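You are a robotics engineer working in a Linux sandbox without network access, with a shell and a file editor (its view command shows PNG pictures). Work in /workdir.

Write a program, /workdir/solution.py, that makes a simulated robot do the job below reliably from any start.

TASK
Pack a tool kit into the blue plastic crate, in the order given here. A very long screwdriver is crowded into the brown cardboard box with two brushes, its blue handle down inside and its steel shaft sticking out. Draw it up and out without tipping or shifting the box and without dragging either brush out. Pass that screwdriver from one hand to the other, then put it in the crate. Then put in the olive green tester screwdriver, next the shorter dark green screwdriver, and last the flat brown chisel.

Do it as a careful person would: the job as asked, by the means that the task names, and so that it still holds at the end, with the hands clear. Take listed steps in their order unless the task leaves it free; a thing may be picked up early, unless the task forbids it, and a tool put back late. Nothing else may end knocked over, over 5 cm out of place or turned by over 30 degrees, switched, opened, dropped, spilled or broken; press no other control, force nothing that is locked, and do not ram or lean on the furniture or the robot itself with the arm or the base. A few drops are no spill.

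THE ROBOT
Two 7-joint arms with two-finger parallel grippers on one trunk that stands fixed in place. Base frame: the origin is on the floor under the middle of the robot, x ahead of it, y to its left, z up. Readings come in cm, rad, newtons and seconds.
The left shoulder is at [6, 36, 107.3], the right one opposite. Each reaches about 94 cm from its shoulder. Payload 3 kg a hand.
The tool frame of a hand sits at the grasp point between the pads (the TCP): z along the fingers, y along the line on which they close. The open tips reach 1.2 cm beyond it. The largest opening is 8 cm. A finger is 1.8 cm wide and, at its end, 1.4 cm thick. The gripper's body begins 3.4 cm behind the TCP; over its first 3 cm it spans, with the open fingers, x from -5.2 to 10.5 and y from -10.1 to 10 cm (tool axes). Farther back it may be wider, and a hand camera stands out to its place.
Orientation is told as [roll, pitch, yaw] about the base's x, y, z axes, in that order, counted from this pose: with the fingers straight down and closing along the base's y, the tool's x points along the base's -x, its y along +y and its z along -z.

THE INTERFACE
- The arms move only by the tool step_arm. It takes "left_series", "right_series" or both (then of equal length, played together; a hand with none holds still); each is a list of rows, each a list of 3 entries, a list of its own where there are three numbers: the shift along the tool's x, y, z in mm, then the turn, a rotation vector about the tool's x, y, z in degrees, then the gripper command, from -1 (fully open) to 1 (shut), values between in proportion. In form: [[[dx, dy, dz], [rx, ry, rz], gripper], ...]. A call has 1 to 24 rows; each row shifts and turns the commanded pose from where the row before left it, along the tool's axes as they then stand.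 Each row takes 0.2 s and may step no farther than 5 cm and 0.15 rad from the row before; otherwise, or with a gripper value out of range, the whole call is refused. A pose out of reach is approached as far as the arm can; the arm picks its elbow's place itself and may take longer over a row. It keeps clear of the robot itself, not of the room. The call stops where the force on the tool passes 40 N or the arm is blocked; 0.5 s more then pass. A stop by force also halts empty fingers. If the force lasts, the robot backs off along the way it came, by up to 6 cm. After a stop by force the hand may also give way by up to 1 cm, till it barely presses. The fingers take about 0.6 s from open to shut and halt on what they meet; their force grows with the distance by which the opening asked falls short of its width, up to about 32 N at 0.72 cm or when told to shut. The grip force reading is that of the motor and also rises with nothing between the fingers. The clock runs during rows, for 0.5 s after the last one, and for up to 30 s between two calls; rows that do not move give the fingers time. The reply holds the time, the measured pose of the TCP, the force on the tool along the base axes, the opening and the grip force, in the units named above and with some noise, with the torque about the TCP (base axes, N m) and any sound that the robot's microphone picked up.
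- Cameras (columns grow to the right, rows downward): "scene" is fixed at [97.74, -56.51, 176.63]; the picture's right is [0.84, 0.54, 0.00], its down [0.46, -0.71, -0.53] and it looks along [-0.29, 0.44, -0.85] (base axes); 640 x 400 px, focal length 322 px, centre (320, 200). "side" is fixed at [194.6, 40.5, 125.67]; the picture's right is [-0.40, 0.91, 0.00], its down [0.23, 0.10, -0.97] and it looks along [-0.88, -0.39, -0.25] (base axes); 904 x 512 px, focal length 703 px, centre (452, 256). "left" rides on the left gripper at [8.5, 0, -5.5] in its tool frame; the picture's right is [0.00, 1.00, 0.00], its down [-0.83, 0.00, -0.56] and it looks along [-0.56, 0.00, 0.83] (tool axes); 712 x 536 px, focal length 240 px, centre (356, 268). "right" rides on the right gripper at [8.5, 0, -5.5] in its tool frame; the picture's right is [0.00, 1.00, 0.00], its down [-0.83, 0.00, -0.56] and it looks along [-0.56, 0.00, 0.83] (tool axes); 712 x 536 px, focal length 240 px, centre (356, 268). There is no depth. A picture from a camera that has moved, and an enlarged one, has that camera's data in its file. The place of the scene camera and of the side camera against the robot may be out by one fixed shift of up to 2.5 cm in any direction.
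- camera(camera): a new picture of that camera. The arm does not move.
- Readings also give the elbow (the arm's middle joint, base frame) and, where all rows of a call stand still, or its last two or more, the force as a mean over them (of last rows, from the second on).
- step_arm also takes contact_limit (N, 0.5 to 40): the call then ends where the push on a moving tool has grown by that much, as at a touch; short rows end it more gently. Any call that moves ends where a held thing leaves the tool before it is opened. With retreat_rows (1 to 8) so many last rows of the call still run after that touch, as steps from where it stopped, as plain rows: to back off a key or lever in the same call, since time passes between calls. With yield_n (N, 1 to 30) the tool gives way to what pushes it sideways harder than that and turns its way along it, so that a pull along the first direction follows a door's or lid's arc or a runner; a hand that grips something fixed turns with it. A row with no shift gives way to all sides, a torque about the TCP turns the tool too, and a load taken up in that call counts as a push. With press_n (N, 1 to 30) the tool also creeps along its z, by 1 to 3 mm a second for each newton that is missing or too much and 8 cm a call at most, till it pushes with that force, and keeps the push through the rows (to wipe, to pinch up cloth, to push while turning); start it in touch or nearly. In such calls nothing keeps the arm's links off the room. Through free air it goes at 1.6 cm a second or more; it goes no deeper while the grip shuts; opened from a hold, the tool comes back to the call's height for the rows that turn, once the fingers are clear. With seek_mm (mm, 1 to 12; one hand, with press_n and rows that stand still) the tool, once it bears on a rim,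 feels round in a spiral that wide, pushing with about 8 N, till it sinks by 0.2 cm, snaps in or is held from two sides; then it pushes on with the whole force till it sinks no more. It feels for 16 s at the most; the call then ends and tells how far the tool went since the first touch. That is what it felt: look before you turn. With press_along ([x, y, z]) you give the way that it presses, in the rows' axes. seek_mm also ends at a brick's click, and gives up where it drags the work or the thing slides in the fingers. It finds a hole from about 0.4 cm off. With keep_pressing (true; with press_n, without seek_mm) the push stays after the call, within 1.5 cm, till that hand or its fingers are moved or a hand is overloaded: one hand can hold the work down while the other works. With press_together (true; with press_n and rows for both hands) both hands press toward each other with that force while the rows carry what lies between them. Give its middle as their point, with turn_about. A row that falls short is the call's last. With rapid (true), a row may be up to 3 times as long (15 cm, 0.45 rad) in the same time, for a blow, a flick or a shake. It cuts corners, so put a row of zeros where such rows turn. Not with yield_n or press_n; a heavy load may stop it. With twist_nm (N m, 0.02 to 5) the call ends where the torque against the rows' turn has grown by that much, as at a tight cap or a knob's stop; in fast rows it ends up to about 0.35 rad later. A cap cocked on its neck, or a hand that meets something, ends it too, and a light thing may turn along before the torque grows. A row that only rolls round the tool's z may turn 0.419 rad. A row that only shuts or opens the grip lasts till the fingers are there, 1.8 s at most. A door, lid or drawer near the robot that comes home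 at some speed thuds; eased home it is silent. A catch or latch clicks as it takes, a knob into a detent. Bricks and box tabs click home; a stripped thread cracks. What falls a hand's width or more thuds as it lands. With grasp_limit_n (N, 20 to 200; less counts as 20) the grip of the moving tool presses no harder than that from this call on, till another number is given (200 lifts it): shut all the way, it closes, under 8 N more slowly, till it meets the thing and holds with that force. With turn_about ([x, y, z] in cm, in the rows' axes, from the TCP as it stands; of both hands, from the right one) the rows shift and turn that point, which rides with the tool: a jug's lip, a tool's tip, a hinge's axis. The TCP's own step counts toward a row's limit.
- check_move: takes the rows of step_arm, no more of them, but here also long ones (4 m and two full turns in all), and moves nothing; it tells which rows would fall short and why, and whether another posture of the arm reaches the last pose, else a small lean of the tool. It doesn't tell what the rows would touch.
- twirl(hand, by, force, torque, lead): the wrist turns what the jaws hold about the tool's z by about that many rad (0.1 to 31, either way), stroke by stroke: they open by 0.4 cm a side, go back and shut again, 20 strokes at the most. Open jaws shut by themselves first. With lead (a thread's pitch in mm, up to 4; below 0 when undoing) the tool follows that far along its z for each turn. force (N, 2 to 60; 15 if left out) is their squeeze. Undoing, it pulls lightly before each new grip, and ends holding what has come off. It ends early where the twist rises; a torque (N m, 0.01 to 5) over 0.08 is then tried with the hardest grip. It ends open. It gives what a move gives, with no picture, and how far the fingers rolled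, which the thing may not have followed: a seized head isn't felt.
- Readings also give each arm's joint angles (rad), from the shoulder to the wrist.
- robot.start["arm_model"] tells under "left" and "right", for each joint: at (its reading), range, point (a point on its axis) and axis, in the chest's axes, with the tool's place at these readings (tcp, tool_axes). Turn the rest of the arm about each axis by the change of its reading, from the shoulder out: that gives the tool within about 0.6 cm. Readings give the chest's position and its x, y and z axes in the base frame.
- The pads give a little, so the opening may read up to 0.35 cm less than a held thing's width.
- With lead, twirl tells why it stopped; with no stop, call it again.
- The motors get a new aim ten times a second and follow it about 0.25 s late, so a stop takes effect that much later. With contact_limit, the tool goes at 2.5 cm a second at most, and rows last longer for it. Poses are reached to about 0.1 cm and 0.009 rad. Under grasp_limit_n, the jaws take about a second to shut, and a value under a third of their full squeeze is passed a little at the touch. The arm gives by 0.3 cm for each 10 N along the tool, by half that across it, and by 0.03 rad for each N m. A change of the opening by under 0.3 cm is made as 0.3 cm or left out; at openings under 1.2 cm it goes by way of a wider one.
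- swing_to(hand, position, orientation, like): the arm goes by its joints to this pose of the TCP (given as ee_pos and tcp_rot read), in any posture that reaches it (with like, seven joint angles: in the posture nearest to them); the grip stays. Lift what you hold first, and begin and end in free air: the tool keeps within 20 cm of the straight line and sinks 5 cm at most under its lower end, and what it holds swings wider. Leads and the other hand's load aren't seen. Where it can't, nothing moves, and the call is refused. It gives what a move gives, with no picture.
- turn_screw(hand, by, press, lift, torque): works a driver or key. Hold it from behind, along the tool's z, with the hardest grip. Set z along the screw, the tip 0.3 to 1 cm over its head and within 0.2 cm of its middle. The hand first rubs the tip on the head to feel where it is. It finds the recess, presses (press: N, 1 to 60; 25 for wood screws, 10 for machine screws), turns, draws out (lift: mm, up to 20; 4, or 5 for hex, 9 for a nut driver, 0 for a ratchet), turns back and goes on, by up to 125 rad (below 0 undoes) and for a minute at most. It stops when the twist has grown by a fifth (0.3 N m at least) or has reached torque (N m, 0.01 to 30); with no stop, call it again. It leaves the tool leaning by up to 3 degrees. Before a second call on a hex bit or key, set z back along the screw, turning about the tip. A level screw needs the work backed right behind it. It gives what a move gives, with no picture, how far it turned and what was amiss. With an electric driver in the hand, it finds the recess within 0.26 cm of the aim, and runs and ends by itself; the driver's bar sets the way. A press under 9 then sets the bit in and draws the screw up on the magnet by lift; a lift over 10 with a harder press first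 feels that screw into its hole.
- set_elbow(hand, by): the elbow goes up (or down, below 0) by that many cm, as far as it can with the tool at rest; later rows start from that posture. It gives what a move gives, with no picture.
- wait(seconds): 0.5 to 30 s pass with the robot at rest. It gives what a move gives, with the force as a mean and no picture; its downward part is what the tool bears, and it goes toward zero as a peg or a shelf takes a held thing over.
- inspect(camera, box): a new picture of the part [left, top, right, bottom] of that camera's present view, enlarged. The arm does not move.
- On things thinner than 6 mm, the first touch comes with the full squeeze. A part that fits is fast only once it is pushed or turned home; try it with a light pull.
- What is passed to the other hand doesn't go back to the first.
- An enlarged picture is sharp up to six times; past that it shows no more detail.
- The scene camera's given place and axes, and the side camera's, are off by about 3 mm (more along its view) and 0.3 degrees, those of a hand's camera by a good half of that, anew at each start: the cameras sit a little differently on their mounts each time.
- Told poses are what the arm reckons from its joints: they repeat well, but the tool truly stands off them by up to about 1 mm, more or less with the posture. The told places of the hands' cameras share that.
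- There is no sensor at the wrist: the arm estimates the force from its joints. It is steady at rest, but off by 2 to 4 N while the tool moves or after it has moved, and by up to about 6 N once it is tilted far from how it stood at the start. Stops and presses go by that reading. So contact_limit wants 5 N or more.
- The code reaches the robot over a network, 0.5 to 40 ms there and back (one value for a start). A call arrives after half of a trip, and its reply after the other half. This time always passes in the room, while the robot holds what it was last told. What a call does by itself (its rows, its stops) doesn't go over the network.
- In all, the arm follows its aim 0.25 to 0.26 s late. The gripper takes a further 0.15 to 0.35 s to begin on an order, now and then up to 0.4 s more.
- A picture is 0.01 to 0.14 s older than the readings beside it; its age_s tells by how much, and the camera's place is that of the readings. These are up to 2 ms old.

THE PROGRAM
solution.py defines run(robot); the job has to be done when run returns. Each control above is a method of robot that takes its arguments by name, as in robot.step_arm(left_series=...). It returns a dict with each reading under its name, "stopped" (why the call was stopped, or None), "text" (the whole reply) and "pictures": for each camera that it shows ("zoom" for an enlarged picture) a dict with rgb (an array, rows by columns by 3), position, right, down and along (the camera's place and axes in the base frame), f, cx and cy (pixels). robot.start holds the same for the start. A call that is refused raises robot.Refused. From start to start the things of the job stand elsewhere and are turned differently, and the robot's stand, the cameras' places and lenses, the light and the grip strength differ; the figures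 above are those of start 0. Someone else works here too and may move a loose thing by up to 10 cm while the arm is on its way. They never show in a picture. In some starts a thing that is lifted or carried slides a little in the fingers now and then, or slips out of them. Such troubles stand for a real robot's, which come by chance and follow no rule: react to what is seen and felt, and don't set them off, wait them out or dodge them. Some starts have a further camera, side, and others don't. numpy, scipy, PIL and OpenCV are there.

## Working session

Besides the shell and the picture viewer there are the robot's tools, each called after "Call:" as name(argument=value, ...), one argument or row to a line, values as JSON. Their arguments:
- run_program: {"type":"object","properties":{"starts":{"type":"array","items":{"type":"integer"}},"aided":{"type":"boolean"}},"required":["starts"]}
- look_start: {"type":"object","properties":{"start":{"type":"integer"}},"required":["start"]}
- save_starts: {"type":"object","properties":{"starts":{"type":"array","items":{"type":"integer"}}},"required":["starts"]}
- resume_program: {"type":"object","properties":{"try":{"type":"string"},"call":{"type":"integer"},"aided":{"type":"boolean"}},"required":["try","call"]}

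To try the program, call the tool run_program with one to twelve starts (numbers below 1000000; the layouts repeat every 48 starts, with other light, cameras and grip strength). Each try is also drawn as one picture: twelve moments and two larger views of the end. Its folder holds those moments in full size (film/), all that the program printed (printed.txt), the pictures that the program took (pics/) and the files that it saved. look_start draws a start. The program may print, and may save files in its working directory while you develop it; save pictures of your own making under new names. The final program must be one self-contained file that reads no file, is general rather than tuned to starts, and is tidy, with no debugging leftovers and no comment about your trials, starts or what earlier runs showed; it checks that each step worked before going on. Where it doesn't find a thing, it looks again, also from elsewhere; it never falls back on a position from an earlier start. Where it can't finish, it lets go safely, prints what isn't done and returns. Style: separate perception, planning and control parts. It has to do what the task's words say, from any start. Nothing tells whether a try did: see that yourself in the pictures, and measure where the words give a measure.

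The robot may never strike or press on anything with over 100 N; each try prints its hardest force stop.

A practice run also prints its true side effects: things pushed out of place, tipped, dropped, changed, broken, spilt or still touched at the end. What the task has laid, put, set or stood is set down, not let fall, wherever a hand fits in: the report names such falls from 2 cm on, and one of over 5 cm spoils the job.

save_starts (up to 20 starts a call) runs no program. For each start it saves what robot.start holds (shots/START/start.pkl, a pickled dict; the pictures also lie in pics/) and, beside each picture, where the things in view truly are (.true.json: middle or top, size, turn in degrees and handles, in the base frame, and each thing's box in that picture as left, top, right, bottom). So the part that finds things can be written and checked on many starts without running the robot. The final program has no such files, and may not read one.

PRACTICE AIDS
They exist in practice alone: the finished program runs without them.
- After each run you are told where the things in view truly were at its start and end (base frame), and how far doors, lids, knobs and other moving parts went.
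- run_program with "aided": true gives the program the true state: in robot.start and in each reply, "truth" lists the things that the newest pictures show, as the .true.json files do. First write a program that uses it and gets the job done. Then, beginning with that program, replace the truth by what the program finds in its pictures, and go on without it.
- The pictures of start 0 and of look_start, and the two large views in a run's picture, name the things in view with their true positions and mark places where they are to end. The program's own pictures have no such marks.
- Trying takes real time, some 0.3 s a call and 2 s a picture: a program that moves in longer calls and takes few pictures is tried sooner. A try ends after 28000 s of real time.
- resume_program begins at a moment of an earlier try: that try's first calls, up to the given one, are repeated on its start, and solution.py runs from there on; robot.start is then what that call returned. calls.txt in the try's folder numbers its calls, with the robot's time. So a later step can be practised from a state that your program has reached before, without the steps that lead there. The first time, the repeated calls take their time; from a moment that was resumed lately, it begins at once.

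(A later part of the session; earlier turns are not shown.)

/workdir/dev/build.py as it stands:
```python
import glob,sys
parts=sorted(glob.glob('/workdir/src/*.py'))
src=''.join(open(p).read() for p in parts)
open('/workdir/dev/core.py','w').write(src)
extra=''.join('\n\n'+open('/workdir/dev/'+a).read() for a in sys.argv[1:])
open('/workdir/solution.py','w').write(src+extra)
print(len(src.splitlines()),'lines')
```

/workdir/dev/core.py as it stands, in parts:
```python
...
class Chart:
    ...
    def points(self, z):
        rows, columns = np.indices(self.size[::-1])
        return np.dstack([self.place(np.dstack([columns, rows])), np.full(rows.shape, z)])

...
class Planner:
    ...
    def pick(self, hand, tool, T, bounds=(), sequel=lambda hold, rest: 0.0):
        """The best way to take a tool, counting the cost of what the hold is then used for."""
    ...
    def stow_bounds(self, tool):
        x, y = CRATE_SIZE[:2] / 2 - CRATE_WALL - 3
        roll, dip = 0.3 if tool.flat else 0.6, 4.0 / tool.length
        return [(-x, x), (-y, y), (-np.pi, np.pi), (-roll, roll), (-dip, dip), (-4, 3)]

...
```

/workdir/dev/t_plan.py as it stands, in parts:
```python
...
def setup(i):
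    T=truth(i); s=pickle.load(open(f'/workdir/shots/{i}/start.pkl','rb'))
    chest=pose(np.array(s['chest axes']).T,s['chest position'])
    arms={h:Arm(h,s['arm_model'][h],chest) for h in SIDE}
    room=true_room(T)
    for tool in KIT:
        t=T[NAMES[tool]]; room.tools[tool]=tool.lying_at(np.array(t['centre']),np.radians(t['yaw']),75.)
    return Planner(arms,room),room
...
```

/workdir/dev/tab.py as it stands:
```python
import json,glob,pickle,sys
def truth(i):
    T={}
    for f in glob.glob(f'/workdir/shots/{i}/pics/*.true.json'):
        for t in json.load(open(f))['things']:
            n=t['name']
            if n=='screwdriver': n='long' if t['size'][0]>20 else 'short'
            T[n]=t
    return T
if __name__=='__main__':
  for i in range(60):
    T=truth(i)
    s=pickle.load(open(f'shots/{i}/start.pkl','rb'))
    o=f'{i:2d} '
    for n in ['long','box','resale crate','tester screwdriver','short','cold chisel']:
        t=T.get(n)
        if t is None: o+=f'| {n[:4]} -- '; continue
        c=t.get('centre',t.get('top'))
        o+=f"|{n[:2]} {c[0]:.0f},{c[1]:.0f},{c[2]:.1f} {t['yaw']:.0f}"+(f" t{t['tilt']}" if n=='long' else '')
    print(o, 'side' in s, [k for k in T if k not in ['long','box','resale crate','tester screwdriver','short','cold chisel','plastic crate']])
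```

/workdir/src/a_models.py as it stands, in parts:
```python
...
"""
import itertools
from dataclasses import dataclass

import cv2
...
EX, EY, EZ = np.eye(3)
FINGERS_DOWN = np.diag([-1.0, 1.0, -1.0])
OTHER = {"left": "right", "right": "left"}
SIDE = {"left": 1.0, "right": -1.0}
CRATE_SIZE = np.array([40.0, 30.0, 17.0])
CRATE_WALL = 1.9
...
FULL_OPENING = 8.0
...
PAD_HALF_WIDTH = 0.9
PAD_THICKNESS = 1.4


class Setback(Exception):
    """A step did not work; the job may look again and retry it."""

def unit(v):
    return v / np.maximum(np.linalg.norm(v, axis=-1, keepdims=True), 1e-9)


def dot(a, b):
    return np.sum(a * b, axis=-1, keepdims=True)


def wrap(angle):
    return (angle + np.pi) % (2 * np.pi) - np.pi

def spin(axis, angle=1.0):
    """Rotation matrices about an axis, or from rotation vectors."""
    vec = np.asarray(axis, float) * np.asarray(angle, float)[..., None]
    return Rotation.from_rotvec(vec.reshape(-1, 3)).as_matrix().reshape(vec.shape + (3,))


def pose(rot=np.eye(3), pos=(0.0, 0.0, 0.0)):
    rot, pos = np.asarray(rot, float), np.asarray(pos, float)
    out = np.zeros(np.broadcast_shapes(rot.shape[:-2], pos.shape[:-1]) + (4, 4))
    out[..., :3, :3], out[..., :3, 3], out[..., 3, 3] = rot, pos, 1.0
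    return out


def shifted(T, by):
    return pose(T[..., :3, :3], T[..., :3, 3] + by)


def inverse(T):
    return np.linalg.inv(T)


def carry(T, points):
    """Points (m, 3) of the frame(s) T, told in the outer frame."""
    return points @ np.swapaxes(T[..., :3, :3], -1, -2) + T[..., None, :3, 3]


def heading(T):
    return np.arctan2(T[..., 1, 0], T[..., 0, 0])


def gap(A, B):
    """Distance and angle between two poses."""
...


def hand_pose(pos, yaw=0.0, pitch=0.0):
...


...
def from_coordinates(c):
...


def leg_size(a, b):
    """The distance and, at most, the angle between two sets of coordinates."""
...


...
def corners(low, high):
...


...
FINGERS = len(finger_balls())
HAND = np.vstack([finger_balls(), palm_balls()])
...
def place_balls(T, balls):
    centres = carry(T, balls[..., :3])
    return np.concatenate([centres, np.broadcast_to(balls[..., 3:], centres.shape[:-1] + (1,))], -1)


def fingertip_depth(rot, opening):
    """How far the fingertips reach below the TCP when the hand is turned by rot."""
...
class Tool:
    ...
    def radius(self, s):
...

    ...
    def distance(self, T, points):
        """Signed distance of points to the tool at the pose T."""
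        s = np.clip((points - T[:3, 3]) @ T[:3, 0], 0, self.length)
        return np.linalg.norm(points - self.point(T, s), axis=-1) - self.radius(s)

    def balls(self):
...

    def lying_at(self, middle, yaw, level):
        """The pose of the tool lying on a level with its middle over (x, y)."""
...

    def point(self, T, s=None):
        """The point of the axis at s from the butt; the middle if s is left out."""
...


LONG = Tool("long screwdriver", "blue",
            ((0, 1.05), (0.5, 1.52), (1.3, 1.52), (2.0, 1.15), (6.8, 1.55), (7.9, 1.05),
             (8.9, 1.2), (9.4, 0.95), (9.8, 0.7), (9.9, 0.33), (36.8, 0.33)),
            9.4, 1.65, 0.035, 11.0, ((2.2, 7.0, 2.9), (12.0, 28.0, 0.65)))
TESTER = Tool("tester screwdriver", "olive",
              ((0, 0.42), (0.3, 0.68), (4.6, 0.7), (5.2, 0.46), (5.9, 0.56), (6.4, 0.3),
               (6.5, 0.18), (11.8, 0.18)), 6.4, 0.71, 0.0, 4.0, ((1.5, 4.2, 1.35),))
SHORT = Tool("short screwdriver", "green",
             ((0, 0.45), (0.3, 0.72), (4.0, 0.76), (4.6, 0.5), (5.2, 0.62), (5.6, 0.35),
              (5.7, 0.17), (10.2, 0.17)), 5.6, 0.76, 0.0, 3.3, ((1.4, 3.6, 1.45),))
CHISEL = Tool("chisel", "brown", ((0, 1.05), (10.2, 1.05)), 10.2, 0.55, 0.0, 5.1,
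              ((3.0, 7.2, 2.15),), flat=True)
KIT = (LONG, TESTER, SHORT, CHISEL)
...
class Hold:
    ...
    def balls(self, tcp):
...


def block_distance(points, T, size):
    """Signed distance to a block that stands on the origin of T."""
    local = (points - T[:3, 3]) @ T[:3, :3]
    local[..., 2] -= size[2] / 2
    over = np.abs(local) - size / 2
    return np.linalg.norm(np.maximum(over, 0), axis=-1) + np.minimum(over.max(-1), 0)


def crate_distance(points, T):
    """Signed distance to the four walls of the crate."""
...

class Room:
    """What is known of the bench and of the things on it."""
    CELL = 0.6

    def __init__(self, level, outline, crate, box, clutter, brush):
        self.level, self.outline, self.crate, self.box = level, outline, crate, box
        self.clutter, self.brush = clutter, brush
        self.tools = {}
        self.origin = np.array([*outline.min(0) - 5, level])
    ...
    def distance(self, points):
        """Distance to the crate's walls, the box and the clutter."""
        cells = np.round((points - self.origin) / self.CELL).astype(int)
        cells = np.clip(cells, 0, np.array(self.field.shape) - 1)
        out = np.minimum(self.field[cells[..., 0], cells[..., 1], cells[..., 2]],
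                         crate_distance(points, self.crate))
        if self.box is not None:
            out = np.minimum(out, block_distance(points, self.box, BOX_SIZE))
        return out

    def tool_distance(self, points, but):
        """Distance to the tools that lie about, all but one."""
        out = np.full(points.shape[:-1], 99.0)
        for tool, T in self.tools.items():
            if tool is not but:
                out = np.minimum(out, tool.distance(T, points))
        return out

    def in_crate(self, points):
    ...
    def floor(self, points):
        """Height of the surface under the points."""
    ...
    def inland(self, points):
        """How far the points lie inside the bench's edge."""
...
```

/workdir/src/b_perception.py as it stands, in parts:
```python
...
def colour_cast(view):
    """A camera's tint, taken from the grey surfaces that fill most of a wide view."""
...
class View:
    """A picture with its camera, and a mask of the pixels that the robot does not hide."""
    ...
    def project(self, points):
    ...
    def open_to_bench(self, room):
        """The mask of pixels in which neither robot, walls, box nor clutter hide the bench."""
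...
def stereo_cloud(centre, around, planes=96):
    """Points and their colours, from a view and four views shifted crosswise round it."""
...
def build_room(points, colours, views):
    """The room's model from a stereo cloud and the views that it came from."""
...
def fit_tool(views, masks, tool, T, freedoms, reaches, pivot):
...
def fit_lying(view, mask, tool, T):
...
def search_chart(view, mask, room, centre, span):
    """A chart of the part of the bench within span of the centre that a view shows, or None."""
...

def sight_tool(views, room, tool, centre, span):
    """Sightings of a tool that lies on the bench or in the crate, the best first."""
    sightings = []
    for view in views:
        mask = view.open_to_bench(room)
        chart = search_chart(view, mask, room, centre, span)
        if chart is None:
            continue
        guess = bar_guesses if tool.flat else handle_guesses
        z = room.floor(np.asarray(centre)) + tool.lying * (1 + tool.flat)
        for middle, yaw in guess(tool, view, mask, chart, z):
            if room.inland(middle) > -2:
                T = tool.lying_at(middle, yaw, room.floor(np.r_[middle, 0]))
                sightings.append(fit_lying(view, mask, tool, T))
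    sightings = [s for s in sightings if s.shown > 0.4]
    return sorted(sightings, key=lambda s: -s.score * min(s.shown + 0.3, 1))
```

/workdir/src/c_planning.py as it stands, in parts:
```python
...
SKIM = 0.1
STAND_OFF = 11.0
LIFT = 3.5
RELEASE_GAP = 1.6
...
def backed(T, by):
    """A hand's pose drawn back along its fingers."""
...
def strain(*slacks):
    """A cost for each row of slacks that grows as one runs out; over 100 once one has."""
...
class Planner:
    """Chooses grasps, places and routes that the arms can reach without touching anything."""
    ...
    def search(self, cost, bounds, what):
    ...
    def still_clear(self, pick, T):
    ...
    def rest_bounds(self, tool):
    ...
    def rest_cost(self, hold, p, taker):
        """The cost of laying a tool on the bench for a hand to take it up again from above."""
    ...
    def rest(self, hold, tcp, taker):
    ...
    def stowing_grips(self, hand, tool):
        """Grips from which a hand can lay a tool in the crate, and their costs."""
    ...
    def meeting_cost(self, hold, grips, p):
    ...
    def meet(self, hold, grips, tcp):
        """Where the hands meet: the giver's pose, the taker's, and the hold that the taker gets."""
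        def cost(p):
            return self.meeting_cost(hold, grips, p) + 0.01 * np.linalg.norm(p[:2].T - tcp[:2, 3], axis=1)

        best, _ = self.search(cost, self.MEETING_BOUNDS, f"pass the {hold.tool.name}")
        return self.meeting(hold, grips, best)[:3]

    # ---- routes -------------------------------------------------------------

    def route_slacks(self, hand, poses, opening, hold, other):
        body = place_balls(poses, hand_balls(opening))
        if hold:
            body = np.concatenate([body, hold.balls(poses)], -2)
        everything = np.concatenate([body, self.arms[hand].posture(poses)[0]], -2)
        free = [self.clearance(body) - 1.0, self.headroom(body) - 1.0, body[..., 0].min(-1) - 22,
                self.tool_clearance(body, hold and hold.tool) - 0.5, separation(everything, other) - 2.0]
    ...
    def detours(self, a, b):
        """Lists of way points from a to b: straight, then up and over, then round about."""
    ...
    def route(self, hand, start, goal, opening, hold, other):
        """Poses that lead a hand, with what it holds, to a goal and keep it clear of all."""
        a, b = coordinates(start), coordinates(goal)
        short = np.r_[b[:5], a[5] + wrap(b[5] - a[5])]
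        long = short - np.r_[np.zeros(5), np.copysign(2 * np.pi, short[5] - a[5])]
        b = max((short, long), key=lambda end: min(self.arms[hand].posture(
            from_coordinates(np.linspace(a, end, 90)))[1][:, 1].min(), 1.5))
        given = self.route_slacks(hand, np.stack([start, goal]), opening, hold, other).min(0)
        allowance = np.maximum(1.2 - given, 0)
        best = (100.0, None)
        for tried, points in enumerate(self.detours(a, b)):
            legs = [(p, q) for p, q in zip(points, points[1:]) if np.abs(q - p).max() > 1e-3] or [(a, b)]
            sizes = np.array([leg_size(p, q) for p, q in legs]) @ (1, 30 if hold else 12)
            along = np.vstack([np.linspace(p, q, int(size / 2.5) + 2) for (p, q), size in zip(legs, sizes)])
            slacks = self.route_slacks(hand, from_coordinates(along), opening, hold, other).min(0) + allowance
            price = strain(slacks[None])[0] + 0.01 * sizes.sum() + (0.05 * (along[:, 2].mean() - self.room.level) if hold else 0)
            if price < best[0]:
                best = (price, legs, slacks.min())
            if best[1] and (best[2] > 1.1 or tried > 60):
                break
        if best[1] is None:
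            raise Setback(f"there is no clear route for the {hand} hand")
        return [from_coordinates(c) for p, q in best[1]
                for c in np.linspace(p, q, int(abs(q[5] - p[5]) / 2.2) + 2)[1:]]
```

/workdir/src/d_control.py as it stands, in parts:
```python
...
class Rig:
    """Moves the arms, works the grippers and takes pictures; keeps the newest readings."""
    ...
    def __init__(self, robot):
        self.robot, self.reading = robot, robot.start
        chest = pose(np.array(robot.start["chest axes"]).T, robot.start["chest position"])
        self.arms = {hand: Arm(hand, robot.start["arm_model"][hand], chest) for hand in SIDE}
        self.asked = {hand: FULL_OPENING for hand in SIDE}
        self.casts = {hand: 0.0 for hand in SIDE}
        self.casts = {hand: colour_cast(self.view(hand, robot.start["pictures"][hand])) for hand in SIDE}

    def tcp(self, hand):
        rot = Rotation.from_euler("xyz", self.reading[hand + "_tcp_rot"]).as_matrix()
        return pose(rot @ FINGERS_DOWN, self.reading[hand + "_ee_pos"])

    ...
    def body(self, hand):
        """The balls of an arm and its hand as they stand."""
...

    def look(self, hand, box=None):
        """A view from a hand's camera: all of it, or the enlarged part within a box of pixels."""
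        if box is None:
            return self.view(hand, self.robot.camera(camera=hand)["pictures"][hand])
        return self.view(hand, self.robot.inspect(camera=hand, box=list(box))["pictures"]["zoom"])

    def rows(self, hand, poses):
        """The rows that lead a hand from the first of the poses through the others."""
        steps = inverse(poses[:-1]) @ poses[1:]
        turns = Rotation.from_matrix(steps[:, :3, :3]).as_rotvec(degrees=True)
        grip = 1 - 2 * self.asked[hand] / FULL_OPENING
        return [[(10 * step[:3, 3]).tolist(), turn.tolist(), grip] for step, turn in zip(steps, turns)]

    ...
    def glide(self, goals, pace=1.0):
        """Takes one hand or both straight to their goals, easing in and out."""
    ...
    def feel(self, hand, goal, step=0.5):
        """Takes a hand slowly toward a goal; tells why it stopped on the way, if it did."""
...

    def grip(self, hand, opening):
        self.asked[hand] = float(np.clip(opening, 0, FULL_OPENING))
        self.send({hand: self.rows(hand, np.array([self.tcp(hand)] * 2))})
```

```bash
cd /workdir && cat > dev/prof.py <<'E'
import sys; sys.path.insert(0,'/workdir/dev')
from t_plan import *
import cProfile,pstats
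P,room=setup(27)
print(len(HAND),FINGERS)
cProfile.run("P.pick('left',TESTER,room.tools[TESTER],P.stow_bounds(TESTER),P.stow_cost)",'/tmp/p')
pstats.Stats('/tmp/p').sort_stats('tottime').print_stats(14)
E
OMP_NUM_THREADS=1 python3 dev/prof.py | cut -c1-150
```

```text
120 16
Thu Dec 24 07:06:59 2026    /tmp/p

         65787 function calls in 3.263 seconds

   Ordered by: internal time
   List reduced from 186 to 14 due to restriction <14>

   ncalls  tottime  percall  cumtime  percall filename:lineno(function)
     2365    1.219    0.001    1.219    0.001 {method 'reduce' of 'numpy.ufunc' objects}
       88    0.370    0.004    1.000    0.011 /workdir/dev/core.py:308(crate_distance)
       88    0.239    0.003    0.664    0.008 /workdir/dev/core.py:300(block_distance)
       88    0.219    0.002    1.989    0.023 /workdir/dev/core.py:341(distance)
      220    0.178    0.001    0.485    0.002 /workdir/dev/core.py:241(distance)
      110    0.157    0.001    0.227    0.002 /workdir/dev/core.py:318(within)
      176    0.125    0.001    0.126    0.001 /workdir/dev/core.py:71(carry)
      286    0.107    0.000    0.107    0.000 /workdir/dev/core.py:259(point)
      176    0.064    0.000    0.197    0.001 /workdir/dev/core.py:157(place_balls)
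      220    0.050    0.000    0.069    0.000 /workdir/dev/core.py:911(least)
       44    0.043    0.001    0.125    0.003 /workdir/dev/core.py:186(posture)
      352    0.043    0.000    0.043    0.000 {built-in method numpy._core._multiarray_umath.interp}
```

```bash
cd /workdir && python3 - <<'E'
s=open('src/a_models.py').read()
a=s.index('def block_distance('); b=s.index('class Room:')
s=s[:a]+'''def local_axes(points, T):
    """The x, y and z of points in the frame T."""
    local = T[:3, :3].T @ points.reshape(-1, 3).T - (T[:3, 3] @ T[:3, :3])[:, None]
    return local.astype(np.float32).reshape((3,) + points.shape[:-1])


def corner_distance(a, b):
    """Signed distance to the region in which two signed distances are both negative."""
    return np.sqrt(np.maximum(a, 0) ** 2 + np.maximum(b, 0) ** 2) + np.minimum(np.maximum(a, b), 0)


def block_distance(points, T, size, wall=np.inf):
    """Signed distance to a block that stands on the origin of T, or to its four walls."""
    x, y, z = local_axes(points, T)
    x, y = np.abs(x) - float(size[0] / 2), np.abs(y) - float(size[1] / 2)
    return corner_distance(np.maximum(corner_distance(x, y), -np.maximum(x, y) - wall), z - float(size[2]))


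def within(points, T, size, margin=0.0):
    """Whether points lie over the footprint of a block."""
    x, y, _ = local_axes(points, T)
    return (np.abs(x) < size[0] / 2 + margin) & (np.abs(y) < size[1] / 2 + margin)


'''+s[b:]
s=s.replace('''        cells = np.round((points - self.origin) / self.CELL).astype(int)
        cells = np.clip(cells, 0, np.array(self.field.shape) - 1)
        out = np.minimum(self.field[cells[..., 0], cells[..., 1], cells[..., 2]],
                         crate_distance(points, self.crate))
''','''        cells = (local_axes(points, pose(pos=self.origin)) / self.CELL + 0.5).astype(int)
        out = np.minimum(self.field.take(np.ravel_multi_index(cells, self.field.shape, mode="clip")),
                         block_distance(points, self.crate, CRATE_SIZE, CRATE_WALL))
''')
s=s.replace('''        s = np.clip((points - T[:3, 3]) @ T[:3, 0], 0, self.length)
        return np.linalg.norm(points - self.point(T, s), axis=-1) - self.radius(s)
''','''        x, y, z = local_axes(points, T)
        s = np.clip(x, 0, self.length)
        return np.sqrt((x - s) ** 2 + y * y + z * z) - self.radius(s)
''')
s=s.replace('''def dot(a, b):
    return np.sum(a * b, axis=-1, keepdims=True)''','''def dot(a, b):
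    return np.einsum("...k,...k->...", a, b)[..., None]''')
s=s.replace('''def unit(v):
    return v / np.maximum(np.linalg.norm(v, axis=-1, keepdims=True), 1e-9)


def dot(a, b):
    return np.einsum("...k,...k->...", a, b)[..., None]''','''def dot(a, b):
    return np.einsum("...k,...k->...", a, b)[..., None]


def unit(v):
    return v / np.maximum(np.sqrt(dot(v, v)), 1e-9)''')
s=s.replace('''    centres = carry(T, balls[..., :3])
    return np.concatenate([centres, np.broadcast_to(balls[..., 3:], centres.shape[:-1] + (1,))], -1)


def fingertip''','''    """Balls (m, 4) of the frame(s) T, told in the outer frame."""
    mapping = np.zeros(T.shape[:-2] + (5, 4))
    mapping[..., [0, 1, 2, 4], :3], mapping[..., 3, 3] = np.swapaxes(T[..., :3, :], -1, -2), 1.0
    return np.concatenate([balls, np.ones_like(balls[..., :1])], -1) @ mapping


def fingertip''')
open('src/a_models.py','w').write(s)
E
python3 dev/build.py; OMP_NUM_THREADS=1 python3 dev/prof.py | cut -c1-150
```

```text
1313 lines
120 16
Thu Dec 24 07:07:22 2026    /tmp/p

         62267 function calls in 0.752 seconds

   Ordered by: internal time
   List reduced from 182 to 14 due to restriction <14>

   ncalls  tottime  percall  cumtime  percall filename:lineno(function)
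      594    0.158    0.000    0.257    0.000 /workdir/dev/core.py:303(local_axes)
     1798    0.057    0.000    0.057    0.000 {method 'reshape' of 'numpy.ndarray' objects}
     1276    0.052    0.000    0.052    0.000 {method 'astype' of 'numpy.ndarray' objects}
      352    0.048    0.000    0.048    0.000 /workdir/dev/core.py:309(corner_distance)
       88    0.044    0.000    0.303    0.003 /workdir/dev/core.py:344(distance)
      176    0.042    0.000    0.045    0.000 /workdir/dev/core.py:157(place_balls)
      352    0.037    0.000    0.037    0.000 {built-in method numpy._core._multiarray_umath.interp}
       44    0.031    0.001    0.083    0.002 /workdir/dev/core.py:188(posture)
      220    0.027    0.000    0.041    0.000 /workdir/dev/core.py:913(least)
      176    0.024    0.000    0.175    0.001 /workdir/dev/core.py:314(block_distance)
       88    0.021    0.000    0.021    0.000 {method 'take' of 'numpy.ndarray' objects}
      825    0.021    0.000    0.021    0.000 {method 'reduce' of 'numpy.ufunc' objects}
       88    0.018    0.000    0.018    0.000 /workdir/dev/core.py:150(hand_balls)
      220    0.017    0.000    0.109    0.000 /workdir/dev/core.py:243(distance)
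```

```bash
cd /workdir && python3 - <<'E'
s=open('src/a_models.py').read()
s=s.replace('''    def tool_distance(self''','''    def relevel(self, by):
        """Raises the bench with all that is on it."""
        self.level += by
        self.origin[2] += by
        for T in (self.crate, self.box, *self.tools.values()):
            if T is not None:
                T[2, 3] += by

    def tool_distance(self''')
s=s.replace("PAD_THICKNESS = 1.4\n","PAD_THICKNESS = 1.4\nCAMERA_PLACE = np.array([8.5, 0.0, -5.5])\nCAMERA_AIM = np.array([-0.56, 0.0, 0.83])\n")
open('src/a_models.py','w').write(s)

s=open('src/b_perception.py').read()
a=s.index('def sight_tool(')
s=s[:a]+'''def sight_tool(views, room, tool, centre, span, expected=None):
    """Sightings of a tool that lies on the bench or in the crate, the best first."""
    sightings = []
    for view in views:
        mask = view.open_to_bench(room)
        chart = search_chart(view, mask, room, centre, span)
        if chart is None:
            continue
        guess = bar_guesses if tool.flat else handle_guesses
        guesses = list(guess(tool, view, mask, chart, room.floor(np.asarray(centre)) + tool.lying * (1 + tool.flat)))
        if expected is not None:
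            guesses.append((tool.point(expected)[:2], heading(expected)))
        for middle, yaw in guesses:
            if room.inland(middle) > -2:
                T = tool.lying_at(middle, yaw, room.floor(np.r_[middle, 0]))
                sightings.append(fit_lying(view, mask, tool, T))
    spine = np.linspace(0, tool.handle, 7)
    sightings = [s for s in sightings
                 if s.shown > 0.4 and np.median(room.tool_distance(tool.point(s.pose, spine), tool)) > 0.2]
    return sorted(sightings, key=lambda s: -s.score * min(s.shown + 0.3, 1))


def sight_held(views, hold, tcp):
    """A sighting of a held tool, which may have slid or swung between the fingers."""
    tool, T = hold.tool, tcp @ hold.grip
    lever = max(hold.place, tool.length - hold.place)
    freedoms = [np.r_[T[:3, 0] * 1.5, 0, 0, 0], np.r_[np.cross(T[:3, 0], tcp[:3, 1]) * 0.4, 0, 0, 0],
                np.r_[0, 0, 0, tcp[:3, 1] * 1.5 / lever]]
    return fit_tool(views, [view.clear for view in views], tool, T, freedoms, (1.5, 0.7, 0.4), tcp[:3, 3])
'''
open('src/b_perception.py','w').write(s)

s=open('src/c_planning.py').read()
a=s.index('        given = self.route_slacks'); b=s.index('        if best[1] is None:')
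s=s[:a]+'''        ends = self.route_slacks(hand, np.stack([start, goal]), opening, hold, other)
        allowance = np.maximum(0.6 - ends, 0)
        unavoidable = strain((ends + allowance).min(0)[None])[0]
        best = (100.0, None)
        for tried, points in enumerate(self.detours(a, b)):
            legs = [(p, q) for p, q in zip(points, points[1:]) if np.abs(q - p).max() > 1e-3] or [(a, b)]
            sizes = np.array([leg_size(p, q) for p, q in legs]) @ (1, 30 if hold else 12)
            along = np.vstack([np.linspace(p, q, int(size / 2.5) + 2) for (p, q), size in zip(legs, sizes)])
            near = np.clip(1.3 - np.linalg.norm(along[:, :3] - [[a[:3]], [b[:3]]], axis=-1) / 10, 0, 1)
            slacks = self.route_slacks(hand, from_coordinates(along), opening, hold, other)
            tightness = strain((slacks + (near[..., None] * allowance[:, None]).max(0)).min(0)[None])[0]
            if tightness + 0.02 * sizes.sum() < best[0]:
                best = (tightness + 0.02 * sizes.sum(), legs)
            if tightness < unavoidable + 0.3 or (best[1] and tried > 60):
                break
'''+s[b:]
s=s.replace('''    # ---- routes ---''','''    # ---- looking ------------------------------------------------------------

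    def vantage(self, hand, target, earlier=()):
        """A pose from which a hand's camera has a clear view of a point, unlike the earlier ones."""
        def cost(p):
            tcp = hand_pose(p[:3].T, p[3], p[4])
            eye = carry(tcp, CAMERA_PLACE[None])[:, 0]
            ray, reach = unit(target - eye), np.linalg.norm(target - eye, axis=1)
            sight = self.room.distance(np.linspace(eye, target, 30)[:-2]).min(0)
            price = strain(self.slacks(hand, tcp, FULL_OPENING) - (2, 0, 1, 3, 3, 6)) + np.exp(-sight / 2)
            price += 12 * (1 - dot(ray, tcp[:, :3, :3] @ CAMERA_AIM)[:, 0]) + 5 * (1 + ray[:, 2]) + ((reach - 38) / 20) ** 2
            return price + sum(2 * np.exp(-np.linalg.norm(eye - other, axis=1) / 12) for other in earlier)

        bounds = [(35, 90), (-55, 55), (self.room.level + 22, self.room.level + 48), (-np.pi, np.pi), (-0.4, 0.6)]
        best, _ = self.search(cost, bounds, "look at the bench")
        return hand_pose(best[:3], *best[3:])

    # ---- routes ---''')
open('src/c_planning.py','w').write(s)

s=open('src/d_control.py').read()
a=s.index('        self.casts = {hand: 0.0'); b=s.index('    def tcp(')
s=s[:a]+'''        self.casts = {hand: 0.0 for hand in SIDE}
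        self.first = {hand: (self.tcp(hand), self.view(hand, robot.start["pictures"][hand])) for hand in SIDE}
        self.casts = {hand: colour_cast(view) for hand, (_, view) in self.first.items()}

'''+s[b:]
a=s.index('    def look('); b=s.index('    def rows(')
s=s[:a]+'''    def look(self, hand, points=None):
        """A view from a hand's camera: all of it, or enlarged to show the given points."""
        if points is None:
            return self.view(hand, self.robot.camera(camera=hand)["pictures"][hand])
        first_tcp, first_view = self.first[hand]
        size = np.array(first_view.size)
        pixels = np.clip(first_view.project(carry(first_tcp @ inverse(self.tcp(hand)), points)), 0, size)
        extent = size * np.clip((np.ptp(pixels, axis=0) / size).max(), 0.17, 0.95)
        corner = np.clip((pixels.min(0) + pixels.max(0) - extent) / 2, 0, size - extent)
        box = np.r_[corner, corner + extent].astype(int).tolist()
        return self.view(hand, self.robot.inspect(camera=hand, box=box)["pictures"]["zoom"])

'''+s[b:]
s=s.replace('''    def grip(self, hand, opening):''','''    def creep(self, hand, goal):
        """Takes a hand slowly to a goal; a touch that holds it up twice running is a setback."""
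        for _ in range(4):
            before = gap(self.tcp(hand), goal)[0]
            stopped = self.feel(hand, goal)
            left = gap(self.tcp(hand), goal)[0]
            if left < (0.25 if stopped else 0.5):
                return
            if before - left < 0.5:
                break
        raise Setback(f"the {hand} hand was held up {left:.1f} cm short")

    def grip(self, hand, opening):''')
open('src/d_control.py','w').write(s)
E
cat > src/e_job.py <<'E'


# =============================================================================
# The job
# =============================================================================

GIVER, PACKER = "right", "left"
PARKING = {hand: hand_pose((44, SIDE[hand] * 46, 116), -SIDE[hand] * 1.0, -0.5) for hand in SIDE}
SURVEY = {"left": hand_pose((66, 14, 120), 0, 0.05), "right": hand_pose((66, -26, 120), 0, 0.05)}
SURVEY_CROSS = np.array([(5.5, 0, 0), (0, 4, 0), (-4, 0, 0), (0, -6, 0), (0, 0, 0)])
SURVEY_SHIFTS = np.array([(0, 0, 0), (4, 10, 2), (-6, 4, 5)])
LEAST_SCORE = 0.33
MOST_STEPS = 16


def patch(centre, half):
    """The corners of a level patch round a point."""
    return corners(centre - np.r_[half, 0], centre + np.r_[half, 0])


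class Job:
    """Packs the kit tool by tool; after a setback it looks again and goes on from what it finds."""

    def __init__(self, robot):
        self.rig = Rig(robot)
        self.room = self.planner = self.hold = self.packer_grips = None
        self.last_seen = {}
        self.passed = False
        self.packed = []

    # ---- looking ------------------------------------------------------------

    def survey_from(self, shift):
        views = {hand: [] for hand in SIDE}
        for step in SURVEY_CROSS:
            self.rig.glide({hand: shifted(SURVEY[hand], shift + step) for hand in SIDE})
            for hand in SIDE:
                views[hand].append(self.rig.look(hand))
        points, colours = zip(*(stereo_cloud(cross[-1], cross[:-1]) for cross in views.values()))
        return build_room(np.vstack(points), np.vstack(colours), views["left"][::2] + views["right"][-1:])

    def survey(self):
        """Builds the room's model and notes where the tools lie."""
        for shift in SURVEY_SHIFTS:
            try:
                self.room = self.survey_from(shift)
                break
            except Setback as setback:
                print(f"Survey: {setback}; looking from elsewhere.")
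        else:
            raise Setback("the bench with the crate was not found")
        self.planner = Planner(self.rig.arms, self.room)
        centres = {hand: np.r_[self.rig.tcp(hand)[:2, 3], self.room.level] for hand in SIDE}
        views = [self.rig.look(hand, patch(centre, (25, 28))) for hand, centre in centres.items()]
        for tool in KIT:
            self.note(tool, sight_tool(views, self.room, tool, np.array([60, 0, self.room.level]), np.array([40, 55])))

    def note(self, tool, sightings):
        """Enters the best sighting of a tool in the room's model, or strikes the tool from it."""
        self.room.tools.pop(tool, None)
        if sightings and sightings[0].score > LEAST_SCORE:
            self.room.tools[tool] = sightings[0].pose
            self.last_seen[tool] = tool.point(sightings[0].pose)
        return self.room.tools.get(tool)

    def locate(self, tool):
        """Where a tool lies; if that is not known, the hands look for it from place to place."""
        places = [self.last_seen[tool][:2]] * 2 if tool in self.last_seen else []
        places += [(60, -12), self.room.crate[:2, 3], (60, -36), (56, 14), (84, -24), (84, 0), (56, 40)] * 2
        eyes = []
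        for place in places:
            if tool in self.room.tools:
                return self.room.tools[tool]
            target = np.r_[place, self.room.level]
            hand = "left" if target[1] > -5 else "right"
            self.park(OTHER[hand])
            self.rig.asked[hand] = FULL_OPENING
            self.travel(hand, self.planner.vantage(hand, target, eyes))
            view = self.rig.look(hand, patch(target, (24, 24)))
            eyes.append(view.eye)
            self.note(tool, sight_tool([view], self.room, tool, target, 28))
        raise Halt(f"the {tool.name} was not found")

    def review_grip(self):
        """Measures how the held tool sits in the fingers; tells whether that has changed."""
        hold, tcp = self.hold, self.rig.tcp(self.hold.hand)
        ends = hold.tool.point(tcp @ hold.grip, [0, hold.tool.length])
        views = [self.rig.look(hold.hand), self.rig.look(OTHER[hold.hand], corners(ends.min(0) - 4, ends.max(0) + 4))]
        sight_held(views, hold, tcp)
        return False

    # ---- moving -------------------------------------------------------------

    def check_hold(self):
        """Makes sure that the fingers still hold the tool."""
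        hold = self.hold
        if hold and self.rig.opening(hold.hand) < 0.5 * min(width for _, _, width in hold.tool.grips):
            self.last_seen[hold.tool] = hold.tool.point(self.rig.tcp(hold.hand) @ hold.grip, hold.tool.balance)
            self.hold = None
            raise Setback(f"the {hold.tool.name} slipped out of the {hold.hand} hand")

    def travel(self, hand, goal):
        rig, hold, other = self.rig, self.hold, self.rig.body(OTHER[hand])
        if hold and hold.hand != hand:
            hold, other = None, np.vstack([other, hold.balls(rig.tcp(hold.hand))])
        opening = max(rig.opening(hand), rig.asked[hand])
        for T in self.planner.route(hand, rig.tcp(hand), goal, opening, hold, other):
            rig.glide({hand: T}, 0.7 if hold else 1.0)
            self.check_hold()

    def park(self, hand):
        if gap(self.rig.tcp(hand), PARKING[hand])[0] > 2:
            self.rig.asked[hand] = FULL_OPENING
            self.travel(hand, PARKING[hand])

    def touch_down(self, hand, goal):
        """Brings a hand down to where it should touch; tells how much higher it did, or None."""
        self.rig.creep(hand, shifted(goal, 0.9 * EZ))
        if self.rig.feel(hand, shifted(goal, -0.8 * EZ), 0.15):
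            return self.rig.tcp(hand)[2, 3] - goal[2, 3]
        return None

    # ---- the steps ----------------------------------------------------------

    def choose_pick(self, tool, T):
        """The way to take a tool: for passing it, for laying it in the crate, or for laying it nearer."""
        planner = self.planner
        if tool is LONG and not self.passed:
            self.packer_grips = planner.stowing_grips(PACKER, tool)
            return planner.pick(GIVER, tool, T, planner.MEETING_BOUNDS,
                                lambda hold, p: planner.meeting_cost(hold, self.packer_grips, p))[0]
        options = []
        with suppress(Setback):
            options.append(planner.pick(PACKER, tool, T, planner.stow_bounds(tool), planner.stow_cost))
        for hand in () if options and options[0][1] < 5 else (PACKER,) if tool is LONG else (GIVER, PACKER):
            with suppress(Setback):
                pick, price = planner.pick(hand, tool, T, planner.rest_bounds(tool),
                                           lambda hold, p: planner.rest_cost(hold, p, PACKER))
                options.append((pick, price + 5 + 30 * (hand == PACKER)))
        if not options:
            raise Setback(f"there is no clear way to take the {tool.name}")
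        return min(options, key=lambda option: option[1])[0]

    def fetch(self, tool):
        """Takes a tool up, unless a close look shows that it no longer lies as it did."""
        rig, room = self.rig, self.room
        expected = self.locate(tool)
        pick = self.choose_pick(tool, expected)
        hand = pick.hand
        self.park(OTHER[hand])
        rig.asked[hand] = float(pick.opening)
        planned = pick.grasp(expected, room.floor(tool.point(expected)))[0]
        self.travel(hand, backed(planned, STAND_OFF))
        T = self.note(tool, sight_tool([rig.look(hand)], room, tool, tool.point(expected), 17, expected))
        if T is None:
            raise Setback(f"the {tool.name} is not where it was seen")
        if tool.flat and T[:3, 0] @ expected[:3, 0] < 0:
            T = T @ pose(spin(EZ, np.pi), tool.length * EX)
        grasp, hold = pick.grasp(T, room.floor(tool.point(T)))
        distance, angle = gap(grasp, planned)
        if distance > 2.0 or angle > 0.25 or not self.planner.still_clear(pick, T):
            return
        rig.glide({hand: backed(grasp, STAND_OFF - 2)})
        error = self.touch_down(hand, shifted(grasp, -SKIM * EZ))
        if error is not None:
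            room.relevel(error)
            rig.glide({hand: shifted(rig.tcp(hand), SKIM * EZ)})
        rig.grip(hand, 0)
        if not -0.45 < rig.opening(hand) - hold.width < 0.5 + 4 * abs(pick.way[3]):
            found = rig.opening(hand)
            rig.grip(hand, pick.opening)
            raise Setback(f"the fingers closed to {found:.1f} cm, not on the {tool.name}")
        self.hold = hold
        del room.tools[tool]
        rig.creep(hand, shifted(rig.tcp(hand), LIFT * EZ))
        self.check_hold()

    def hand_over(self):
        """Passes the held tool to the other hand."""
        rig, hold = self.rig, self.hold
        giver, taker = hold.hand, OTHER[hold.hand]
        giving, taking, taken = self.planner.meet(hold, self.packer_grips, rig.tcp(giver))
        self.travel(giver, giving)
        rig.asked[taker] = float(taken.width + 3.5)
        self.travel(taker, backed(taking, STAND_OFF))
        if self.review_grip():
            return
        rig.creep(taker, taking)
        self.check_hold()
        rig.grip(taker, 0)
        if abs(rig.opening(taker) - taken.width) > 0.45:
            raise Setback(f"the {taker} hand did not get hold of the {hold.tool.name}")
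        self.hold, self.passed = taken, True
        rig.grip(giver, hold.width + 3.5)
        rig.creep(giver, backed(rig.tcp(giver), STAND_OFF))
        self.check_hold()
        self.review_grip()

    def set_down(self, berth):
        """Lowers the held tool to its berth, lets go and rises; tells where the tool should now lie."""
        rig, hold = self.rig, self.hold
        hand, tool, opening = hold.hand, hold.tool, hold.width + RELEASE_GAP
        if berth.gap > 0.3:
            rig.creep(hand, berth.tcp)
        elif self.touch_down(hand, shifted(berth.tcp, -berth.gap * EZ)) is not None:
            rig.glide({hand: shifted(rig.tcp(hand), (SKIM + abs(berth.tcp[2, 1]) * RELEASE_GAP / 2) * EZ)})
        self.check_hold()
        T = rig.tcp(hand) @ hold.grip
        rig.grip(hand, opening)
        self.hold = None
        self.room.tools[tool] = tool.lying_at(tool.point(T), heading(T), self.room.floor(tool.point(T)))
        rig.creep(hand, shifted(berth.tcp, berth.rise * EZ))
        return self.room.tools[tool]

    def lay_nearer(self):
        """Lays the held tool on the open bench, where the packing hand can take it well."""
        hand = self.hold.hand
        berth = self.planner.rest(self.hold, self.rig.tcp(hand), PACKER)
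        self.travel(hand, shifted(berth.tcp, berth.rise * EZ))
        self.set_down(berth)

    def stow(self):
        """Lays the held tool in the crate."""
        hand, tool = self.hold.hand, self.hold.tool
        try:
            berth = self.planner.stow(self.hold)
        except Setback:
            return self.lay_nearer()
        self.park(OTHER[hand])
        self.travel(hand, shifted(berth.tcp, berth.rise * EZ))
        if self.review_grip():
            return
        expected = self.set_down(berth)
        if self.note(tool, sight_tool([self.rig.look(hand)], self.room, tool, tool.point(expected), 12, expected)) is None:
            self.room.tools[tool] = expected
        self.packed.append(tool)

    def recover(self):
        """After a setback, draws the empty hands back from whatever they are near."""
        with suppress(Setback):
            self.check_hold()
        for hand in SIDE:
            T = self.rig.tcp(hand)
            if not (self.hold and self.hold.hand == hand) and T[2, 3] < self.room.level + CRATE_SIZE[2]:
                self.rig.grip(hand, max(self.rig.opening(hand), self.rig.asked[hand]))
                with suppress(Setback):
                    self.rig.creep(hand, shifted(T, 6 * EZ) if self.room.in_crate(T[:3, 3]) else backed(T, 8))

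    def pack(self, tool):
        for _ in range(MOST_STEPS):
            try:
                if self.hold is None:
                    self.fetch(tool)
                elif self.hold.hand == PACKER:
                    self.stow()
                elif tool is LONG:
                    self.hand_over()
                else:
                    self.lay_nearer()
            except Setback as setback:
                print(f"Setback: {setback}.")
                self.recover()
            if tool in self.packed:
                print(f"The {tool.name} is in the crate.")
                return
        raise Halt(f"the {tool.name} could not be packed")

    def finish(self):
        """Lays down what is still held and takes the hands out of the way."""
        if self.hold:
            with suppress(Setback):
                self.lay_nearer()
        for hand in SIDE:
            with suppress(Setback):
                self.park(hand)


def run(robot):
    job = Job(robot)
    try:
        job.survey()
        for tool in KIT:
            job.pack(tool)
    except (Halt, Setback) as reason:
        print(f"Stopped: {reason}.")
        print("Not packed: " + ", ".join(tool.name for tool in KIT if tool not in job.packed) + ".")
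    if job.room:
        job.finish()
E
python3 - <<'E'
s=open('/workdir/src/a_models.py').read()
s=s.replace("import itertools\n","import itertools\nfrom contextlib import suppress\n")
s=s.replace('''def dot(a, b):''','''class Halt(Exception):
    """The job cannot go on."""


def dot(a, b):''',1)
open('/workdir/src/a_models.py','w').write(s)
E
cat > dev/x_log.py <<'E'
import pickle as _pk, time as _tm, functools as _ft, traceback as _tb
np.set_printoptions(precision=2, suppress=True, linewidth=200)
_S = {"n": 0, "rec": [], "truth": None}
class _Proxy:
    def __init__(s, r): s._r = r; s.start = r.start; _S["truth"] = r.start.get("truth"); _S["t"] = r.start["t"]
    def __getattr__(s, name):
        f = getattr(s._r, name)
        def call(**kw):
            r = f(**kw); _S["n"] += 1
            if r.get("truth"): _S["truth"] = r["truth"]
            if "t" in r: _S["t"] = r["t"]
            if name == "step_arm":
                for h in SIDE:
                    if h + "_series" in kw:
                        print("    #%d t%.0f %s %dr%s" % (_S["n"], r["t"], h[0], len(kw[h + "_series"]), " c" if "contact_limit" in kw else ""),
                              r[h + "_ee_pos"], np.round(r[h + "_tcp_rot"], 2), "w", r[h + "_gripper_width"], "F", r[h + "_ft_force"], (r["stopped"] or "")[:110],
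                              [l for l in r["text"].splitlines() if "sound" in l.lower() or "heard" in l.lower()] or "")
                        if "contact_limit" not in kw and hasattr(_S.get("rig"), "arms") and len(kw[h + "_series"]) > 3:
                            T = pose(Rotation.from_euler("xyz", r[h + "_tcp_rot"]).as_matrix() @ FINGERS_DOWN, r[h + "_ee_pos"])
                            _S["rec"].append(("posture", h, T, r[h + "_joint angles"], r[h + "_elbow"]))
            elif name in ("camera", "inspect"): print("    #%d %s" % (_S["n"], name), kw)
            else: print("    #%d %s" % (_S["n"], name), r["text"][:200])
            return r
        return call
def _slim(v):
    return dict(eye=v.eye, matrix=v.matrix, focal=v.focal, rgb=cv2.imencode(".png", v.rgb)[1], clear=np.packbits(v.clear > 0), cast=getattr(v, "cast", 0))
_vi = View.__init__
def _vinit(self, picture, cast=0.0): _vi(self, picture, cast); self.cast = cast
View.__init__ = _vinit
def _true(tool):
    for t in _S["truth"] or []:
        n = t["name"]
        if (n == "screwdriver" and tool is (LONG if t["size"][0] > 20 else SHORT)) or (n == "tester screwdriver" and tool is TESTER) or (n == "cold chisel" and tool is CHISEL):
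            return t["centre"], t["yaw"], t["tilt"]
def _wrap(owner, name, after=None):
    f = owner[name] if isinstance(owner, dict) else getattr(owner, name)
    @_ft.wraps(f)
    def g(*a, **k):
        t0 = _tm.process_time()
        if after is None: print("==", name, *[x.name for x in a if isinstance(x, Tool)])
        out = f(*a, **k)
        if after: after(out, _tm.process_time() - t0, *a, **k)
        return out
    if isinstance(owner, dict): owner[name] = g
    else: setattr(owner, name, g)
def _desc(tool, s): return "%s %.0f s%.2f v%.2f" % (tool.point(s.pose), np.degrees(heading(s.pose)), s.score, s.shown)
def _a_sight(out, dt, views, room, tool, centre, span, expected=None):
    print("  sight", tool.name, " | ".join(_desc(tool, s) for s in out[:3]), "true", _true(tool), "%.1fs" % dt)
    _S["rec"].append(("sight", [_slim(v) for v in views], dict(level=room.level, crate=room.crate.copy(), tools={t.name: T.copy() for t, T in room.tools.items()}), tool.name, centre, span, expected, _true(tool)))
def _a_held(out, dt, views, hold, tcp, *a):
    if out is not None: print("  held", hold.tool.name, "expected", hold.tool.point(tcp @ hold.grip), "seen", _desc(hold.tool, out), "turn %.1f" % np.degrees(gap(out.pose, tcp @ hold.grip)[1]), "true", _true(hold.tool), "%.1fs" % dt)
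    _S["rec"].append(("held", [_slim(v) for v in views], hold.hand, hold.tool.name, hold.grip.copy(), tcp, _true(hold.tool)))
def _a_room(room, dt, *a):
    print("  room level %.2f crate" % room.level, room.crate[:2, 3], "%.1f" % np.degrees(heading(room.crate)), "box", None if room.box is None else (room.box[:2, 3], round(np.degrees(heading(room.box)))), len(room.clutter), "%.0fs" % dt)
    _S["rec"].append(("room", room.level, room.outline, room.crate.copy(), None if room.box is None else room.box.copy(), room.clutter.astype(np.float32), room.brush))
_wrap(globals(), "sight_tool", _a_sight); _wrap(globals(), "sight_held", _a_held); _wrap(globals(), "build_room", _a_room)
for _n in ("fetch", "hand_over", "stow", "lay_nearer", "recover", "finish"): _wrap(Job, _n)
_wrap(Planner, "search", lambda out, dt, s, c, b, what: print("  plan", what, out[0], "cost %.1f %.1fs" % (out[1], dt)))
_wrap(Planner, "route", lambda out, dt, s, hand, *a: print("  route", hand, len(out), "%.1fs" % dt))
_wrap(Rig, "__init__", lambda out, dt, s, r: _S.update(rig=s))
_run = run
def run(robot):
    try: _run(_Proxy(robot))
    except Exception: _tb.print_exc(); print(_tb.format_exc())
    _pk.dump(_S["rec"], open("rec.pkl", "wb"))
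    print("\n" * 3 + "." * 1500)
E
python3 dev/build.py x_log.py && python3 -c "import sys; sys.path.insert(0,'/workdir'); import solution"
```

```text
1667 lines
```

Call:
run_program(
  starts=[11,14],
  aided=true,
)

```text
start 11: the program ran to its end; ended at 425 s after 165 calls; force stops 0; side effects: none; picture: runs/010_start11/film.png
truly, at the start (base frame, cm): screwdriver middle [71.7, -20.6, 76.1], turned -90.0 degrees; resale crate top [60.7, 29.5, 76.2], turned -8.0 degrees; tester screwdriver middle [58.9, 4.4, 75.7], turned -76.0 degrees; screwdriver middle [59.9, -5.9, 75.8], turned 25.0 degrees; cold chisel middle [53.0, -34.7, 75.5], turned 82.0 degrees; box middle [94.8, -20.1, 82.5], turned 92.0 degrees; plastic crate middle [60.7, 29.5, 83.5], turned -8.0 degrees; hand brush middle [95.0, -26.2, 89.4], turned 92.0 degrees
truly, at the end (base frame, cm): screwdriver middle [61.0, 29.2, 77.2], turned 25.0 degrees; resale crate top [60.7, 29.5, 76.2], turned -8.0 degrees; tester screwdriver middle [65.8, 25.5, 76.9], turned 43.0 degrees; screwdriver middle [54.5, 33.3, 76.9], turned 52.0 degrees; cold chisel middle [60.8, 35.8, 76.7], turned 71.0 degrees; box middle [94.8, -20.1, 82.5], turned 92.0 degrees; plastic crate middle [60.7, 29.5, 83.5], turned -8.0 degrees
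05 l 24r c [59.92, 33.13, 79.06] [-0.05  0.12  1.26] w 2.08 F [-0.1, -0.1, -0.1]  
    #159 t408 l 11r c [59.91, 33.15, 78.1] [-0.05  0.11  1.25] w 2.08 F [0.9, -1.3, -1.2] stopped in row 10 (left hand): the force on the tool changed by as much as was asked; the commanded pose now l 
    #160 t409 l 2r [59.89, 33.18, 78.22] [-0.05  0.12  1.25] w 2.08 F [0.4, 0.1, -1.5]  
    #161 t410 l 1r [59.92, 33.16, 78.27] [-0.05  0.12  1.25] w 3.78 F [-0.1, -0.5, -0.2]  
    #162 t418 l 24r c [59.89, 33.16, 96.65] [-0.05  0.12  1.26] w 3.78 F [0.6, 0.4, -1.7]  
    #163 camera {'camera': 'left'}
  sight chisel [60.71 35.12 76.8 ] 72 s0.57 v1.00 | [60.71 35.12 76.8 ] 71 s0.57 v1.00 | [61.76 24.03 76.8 ] 171 s0.00 v1.00 true ([60.8, 35.8, 76.7], 71.0, 1) 0.4s
The chisel is in the crate.
== finish
  route left 2 0.0s
    #164 t422 l 15r [52.0, 39.59, 106.29] [-0.3  -0.11  0.14] w 7.94 F [1.6, 0.7, -2.2]  
    #165 t425 l 15r [43.91, 45.93, 116.01] [-0.   -0.5  -0.99] w 7.94 F [1.3, 0.0, -1.5]  



.........................................................................................................................................................................................................................................................................................................................................................................................................................................................................................................................................................................................................................................................................................................................................................................................................................................................................................................................................................................................................................................................................................................................................................................................................................................................................................................................................................................................................................................................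...................................................................................................

start 14: the program ran to its end; ended at 365 s after 146 calls; force stops 0; side effects: none; picture: runs/010_start14/film.png
truly, at the start (base frame, cm): screwdriver middle [76.7, -25.6, 76.1], turned -90.0 degrees; resale crate top [86.3, 31.2, 76.2], turned -23.0 degrees; tester screwdriver middle [69.9, 1.2, 75.7], turned -34.0 degrees; screwdriver middle [69.7, -11.9, 75.8], turned -102.0 degrees; cold chisel middle [54.9, -27.2, 75.5], turned -173.0 degrees; box middle [96.9, -10.1, 82.5], turned -24.0 degrees; plastic crate middle [86.3, 31.2, 83.5], turned -23.0 degrees
truly, at the end (base frame, cm): screwdriver middle [88.3, 32.2, 77.2], turned 8.0 degrees; resale crate top [86.3, 31.2, 76.2], turned -23.0 degrees; tester screwdriver middle [82.4, 38.3, 76.9], turned 33.0 degrees; screwdriver middle [85.2, 24.3, 76.9], turned -78.0 degrees; cold chisel middle [91.5, 25.7, 76.7], turned 112.0 degrees; box middle [96.9, -10.1, 82.5], turned -24.0 degrees
   #139 t342 l 24r c [90.53, 26.62, 79.16] [-0.17  0.59  1.93] w 2.13 F [0.5, 0.8, -1.3]  
    #140 t345 l 12r c [90.68, 26.61, 78.03] [-0.17  0.58  1.94] w 2.13 F [2.1, 0.4, 1.4] stopped in row 11 (left hand): the force on the tool changed by as much as was asked; the commanded pose now l 
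    #141 t346 l 2r [90.62, 26.59, 78.2] [-0.18  0.58  1.93] w 2.13 F [1.8, 0.8, 0.1]  
    #142 t347 l 1r [90.65, 26.6, 78.28] [-0.18  0.58  1.93] w 3.72 F [2.3, 1.6, 0.8]  
    #143 t355 l 24r c [90.72, 26.59, 96.64] [-0.17  0.58  1.93] w 3.72 F [2.4, 0.1, 0.4]  
    #144 camera {'camera': 'left'}
  sight chisel [91.61 25.67 76.78] 111 s0.50 v1.00 | [91.61 25.65 76.78] -69 s0.50 v1.00 | [92.24 18.25 76.78] 157 s0.00 v1.00 true ([91.5, 25.7, 76.7], 112.0, 1) 0.4s
The chisel is in the crate.
== finish
  route left 2 0.0s
    #145 t360 l 18r [67.38, 36.18, 106.45] [-0.54 -0.06  0.51] w 7.96 F [1.6, 0.5, 1.1]  
    #146 t365 l 18r [43.97, 46.0, 115.8] [ 0.   -0.49 -1.  ] w 7.96 F [3.2, 0.5, 1.2]  



............................................................................................................................................................................................................................................................................................................................................................................................................................................................................................................................................................................................................................................................................................................................................................................................................................................................................................................................................................................................................................................................................................................................................................................................................................................................................................................................................................................................................................................................................................................................................................
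```

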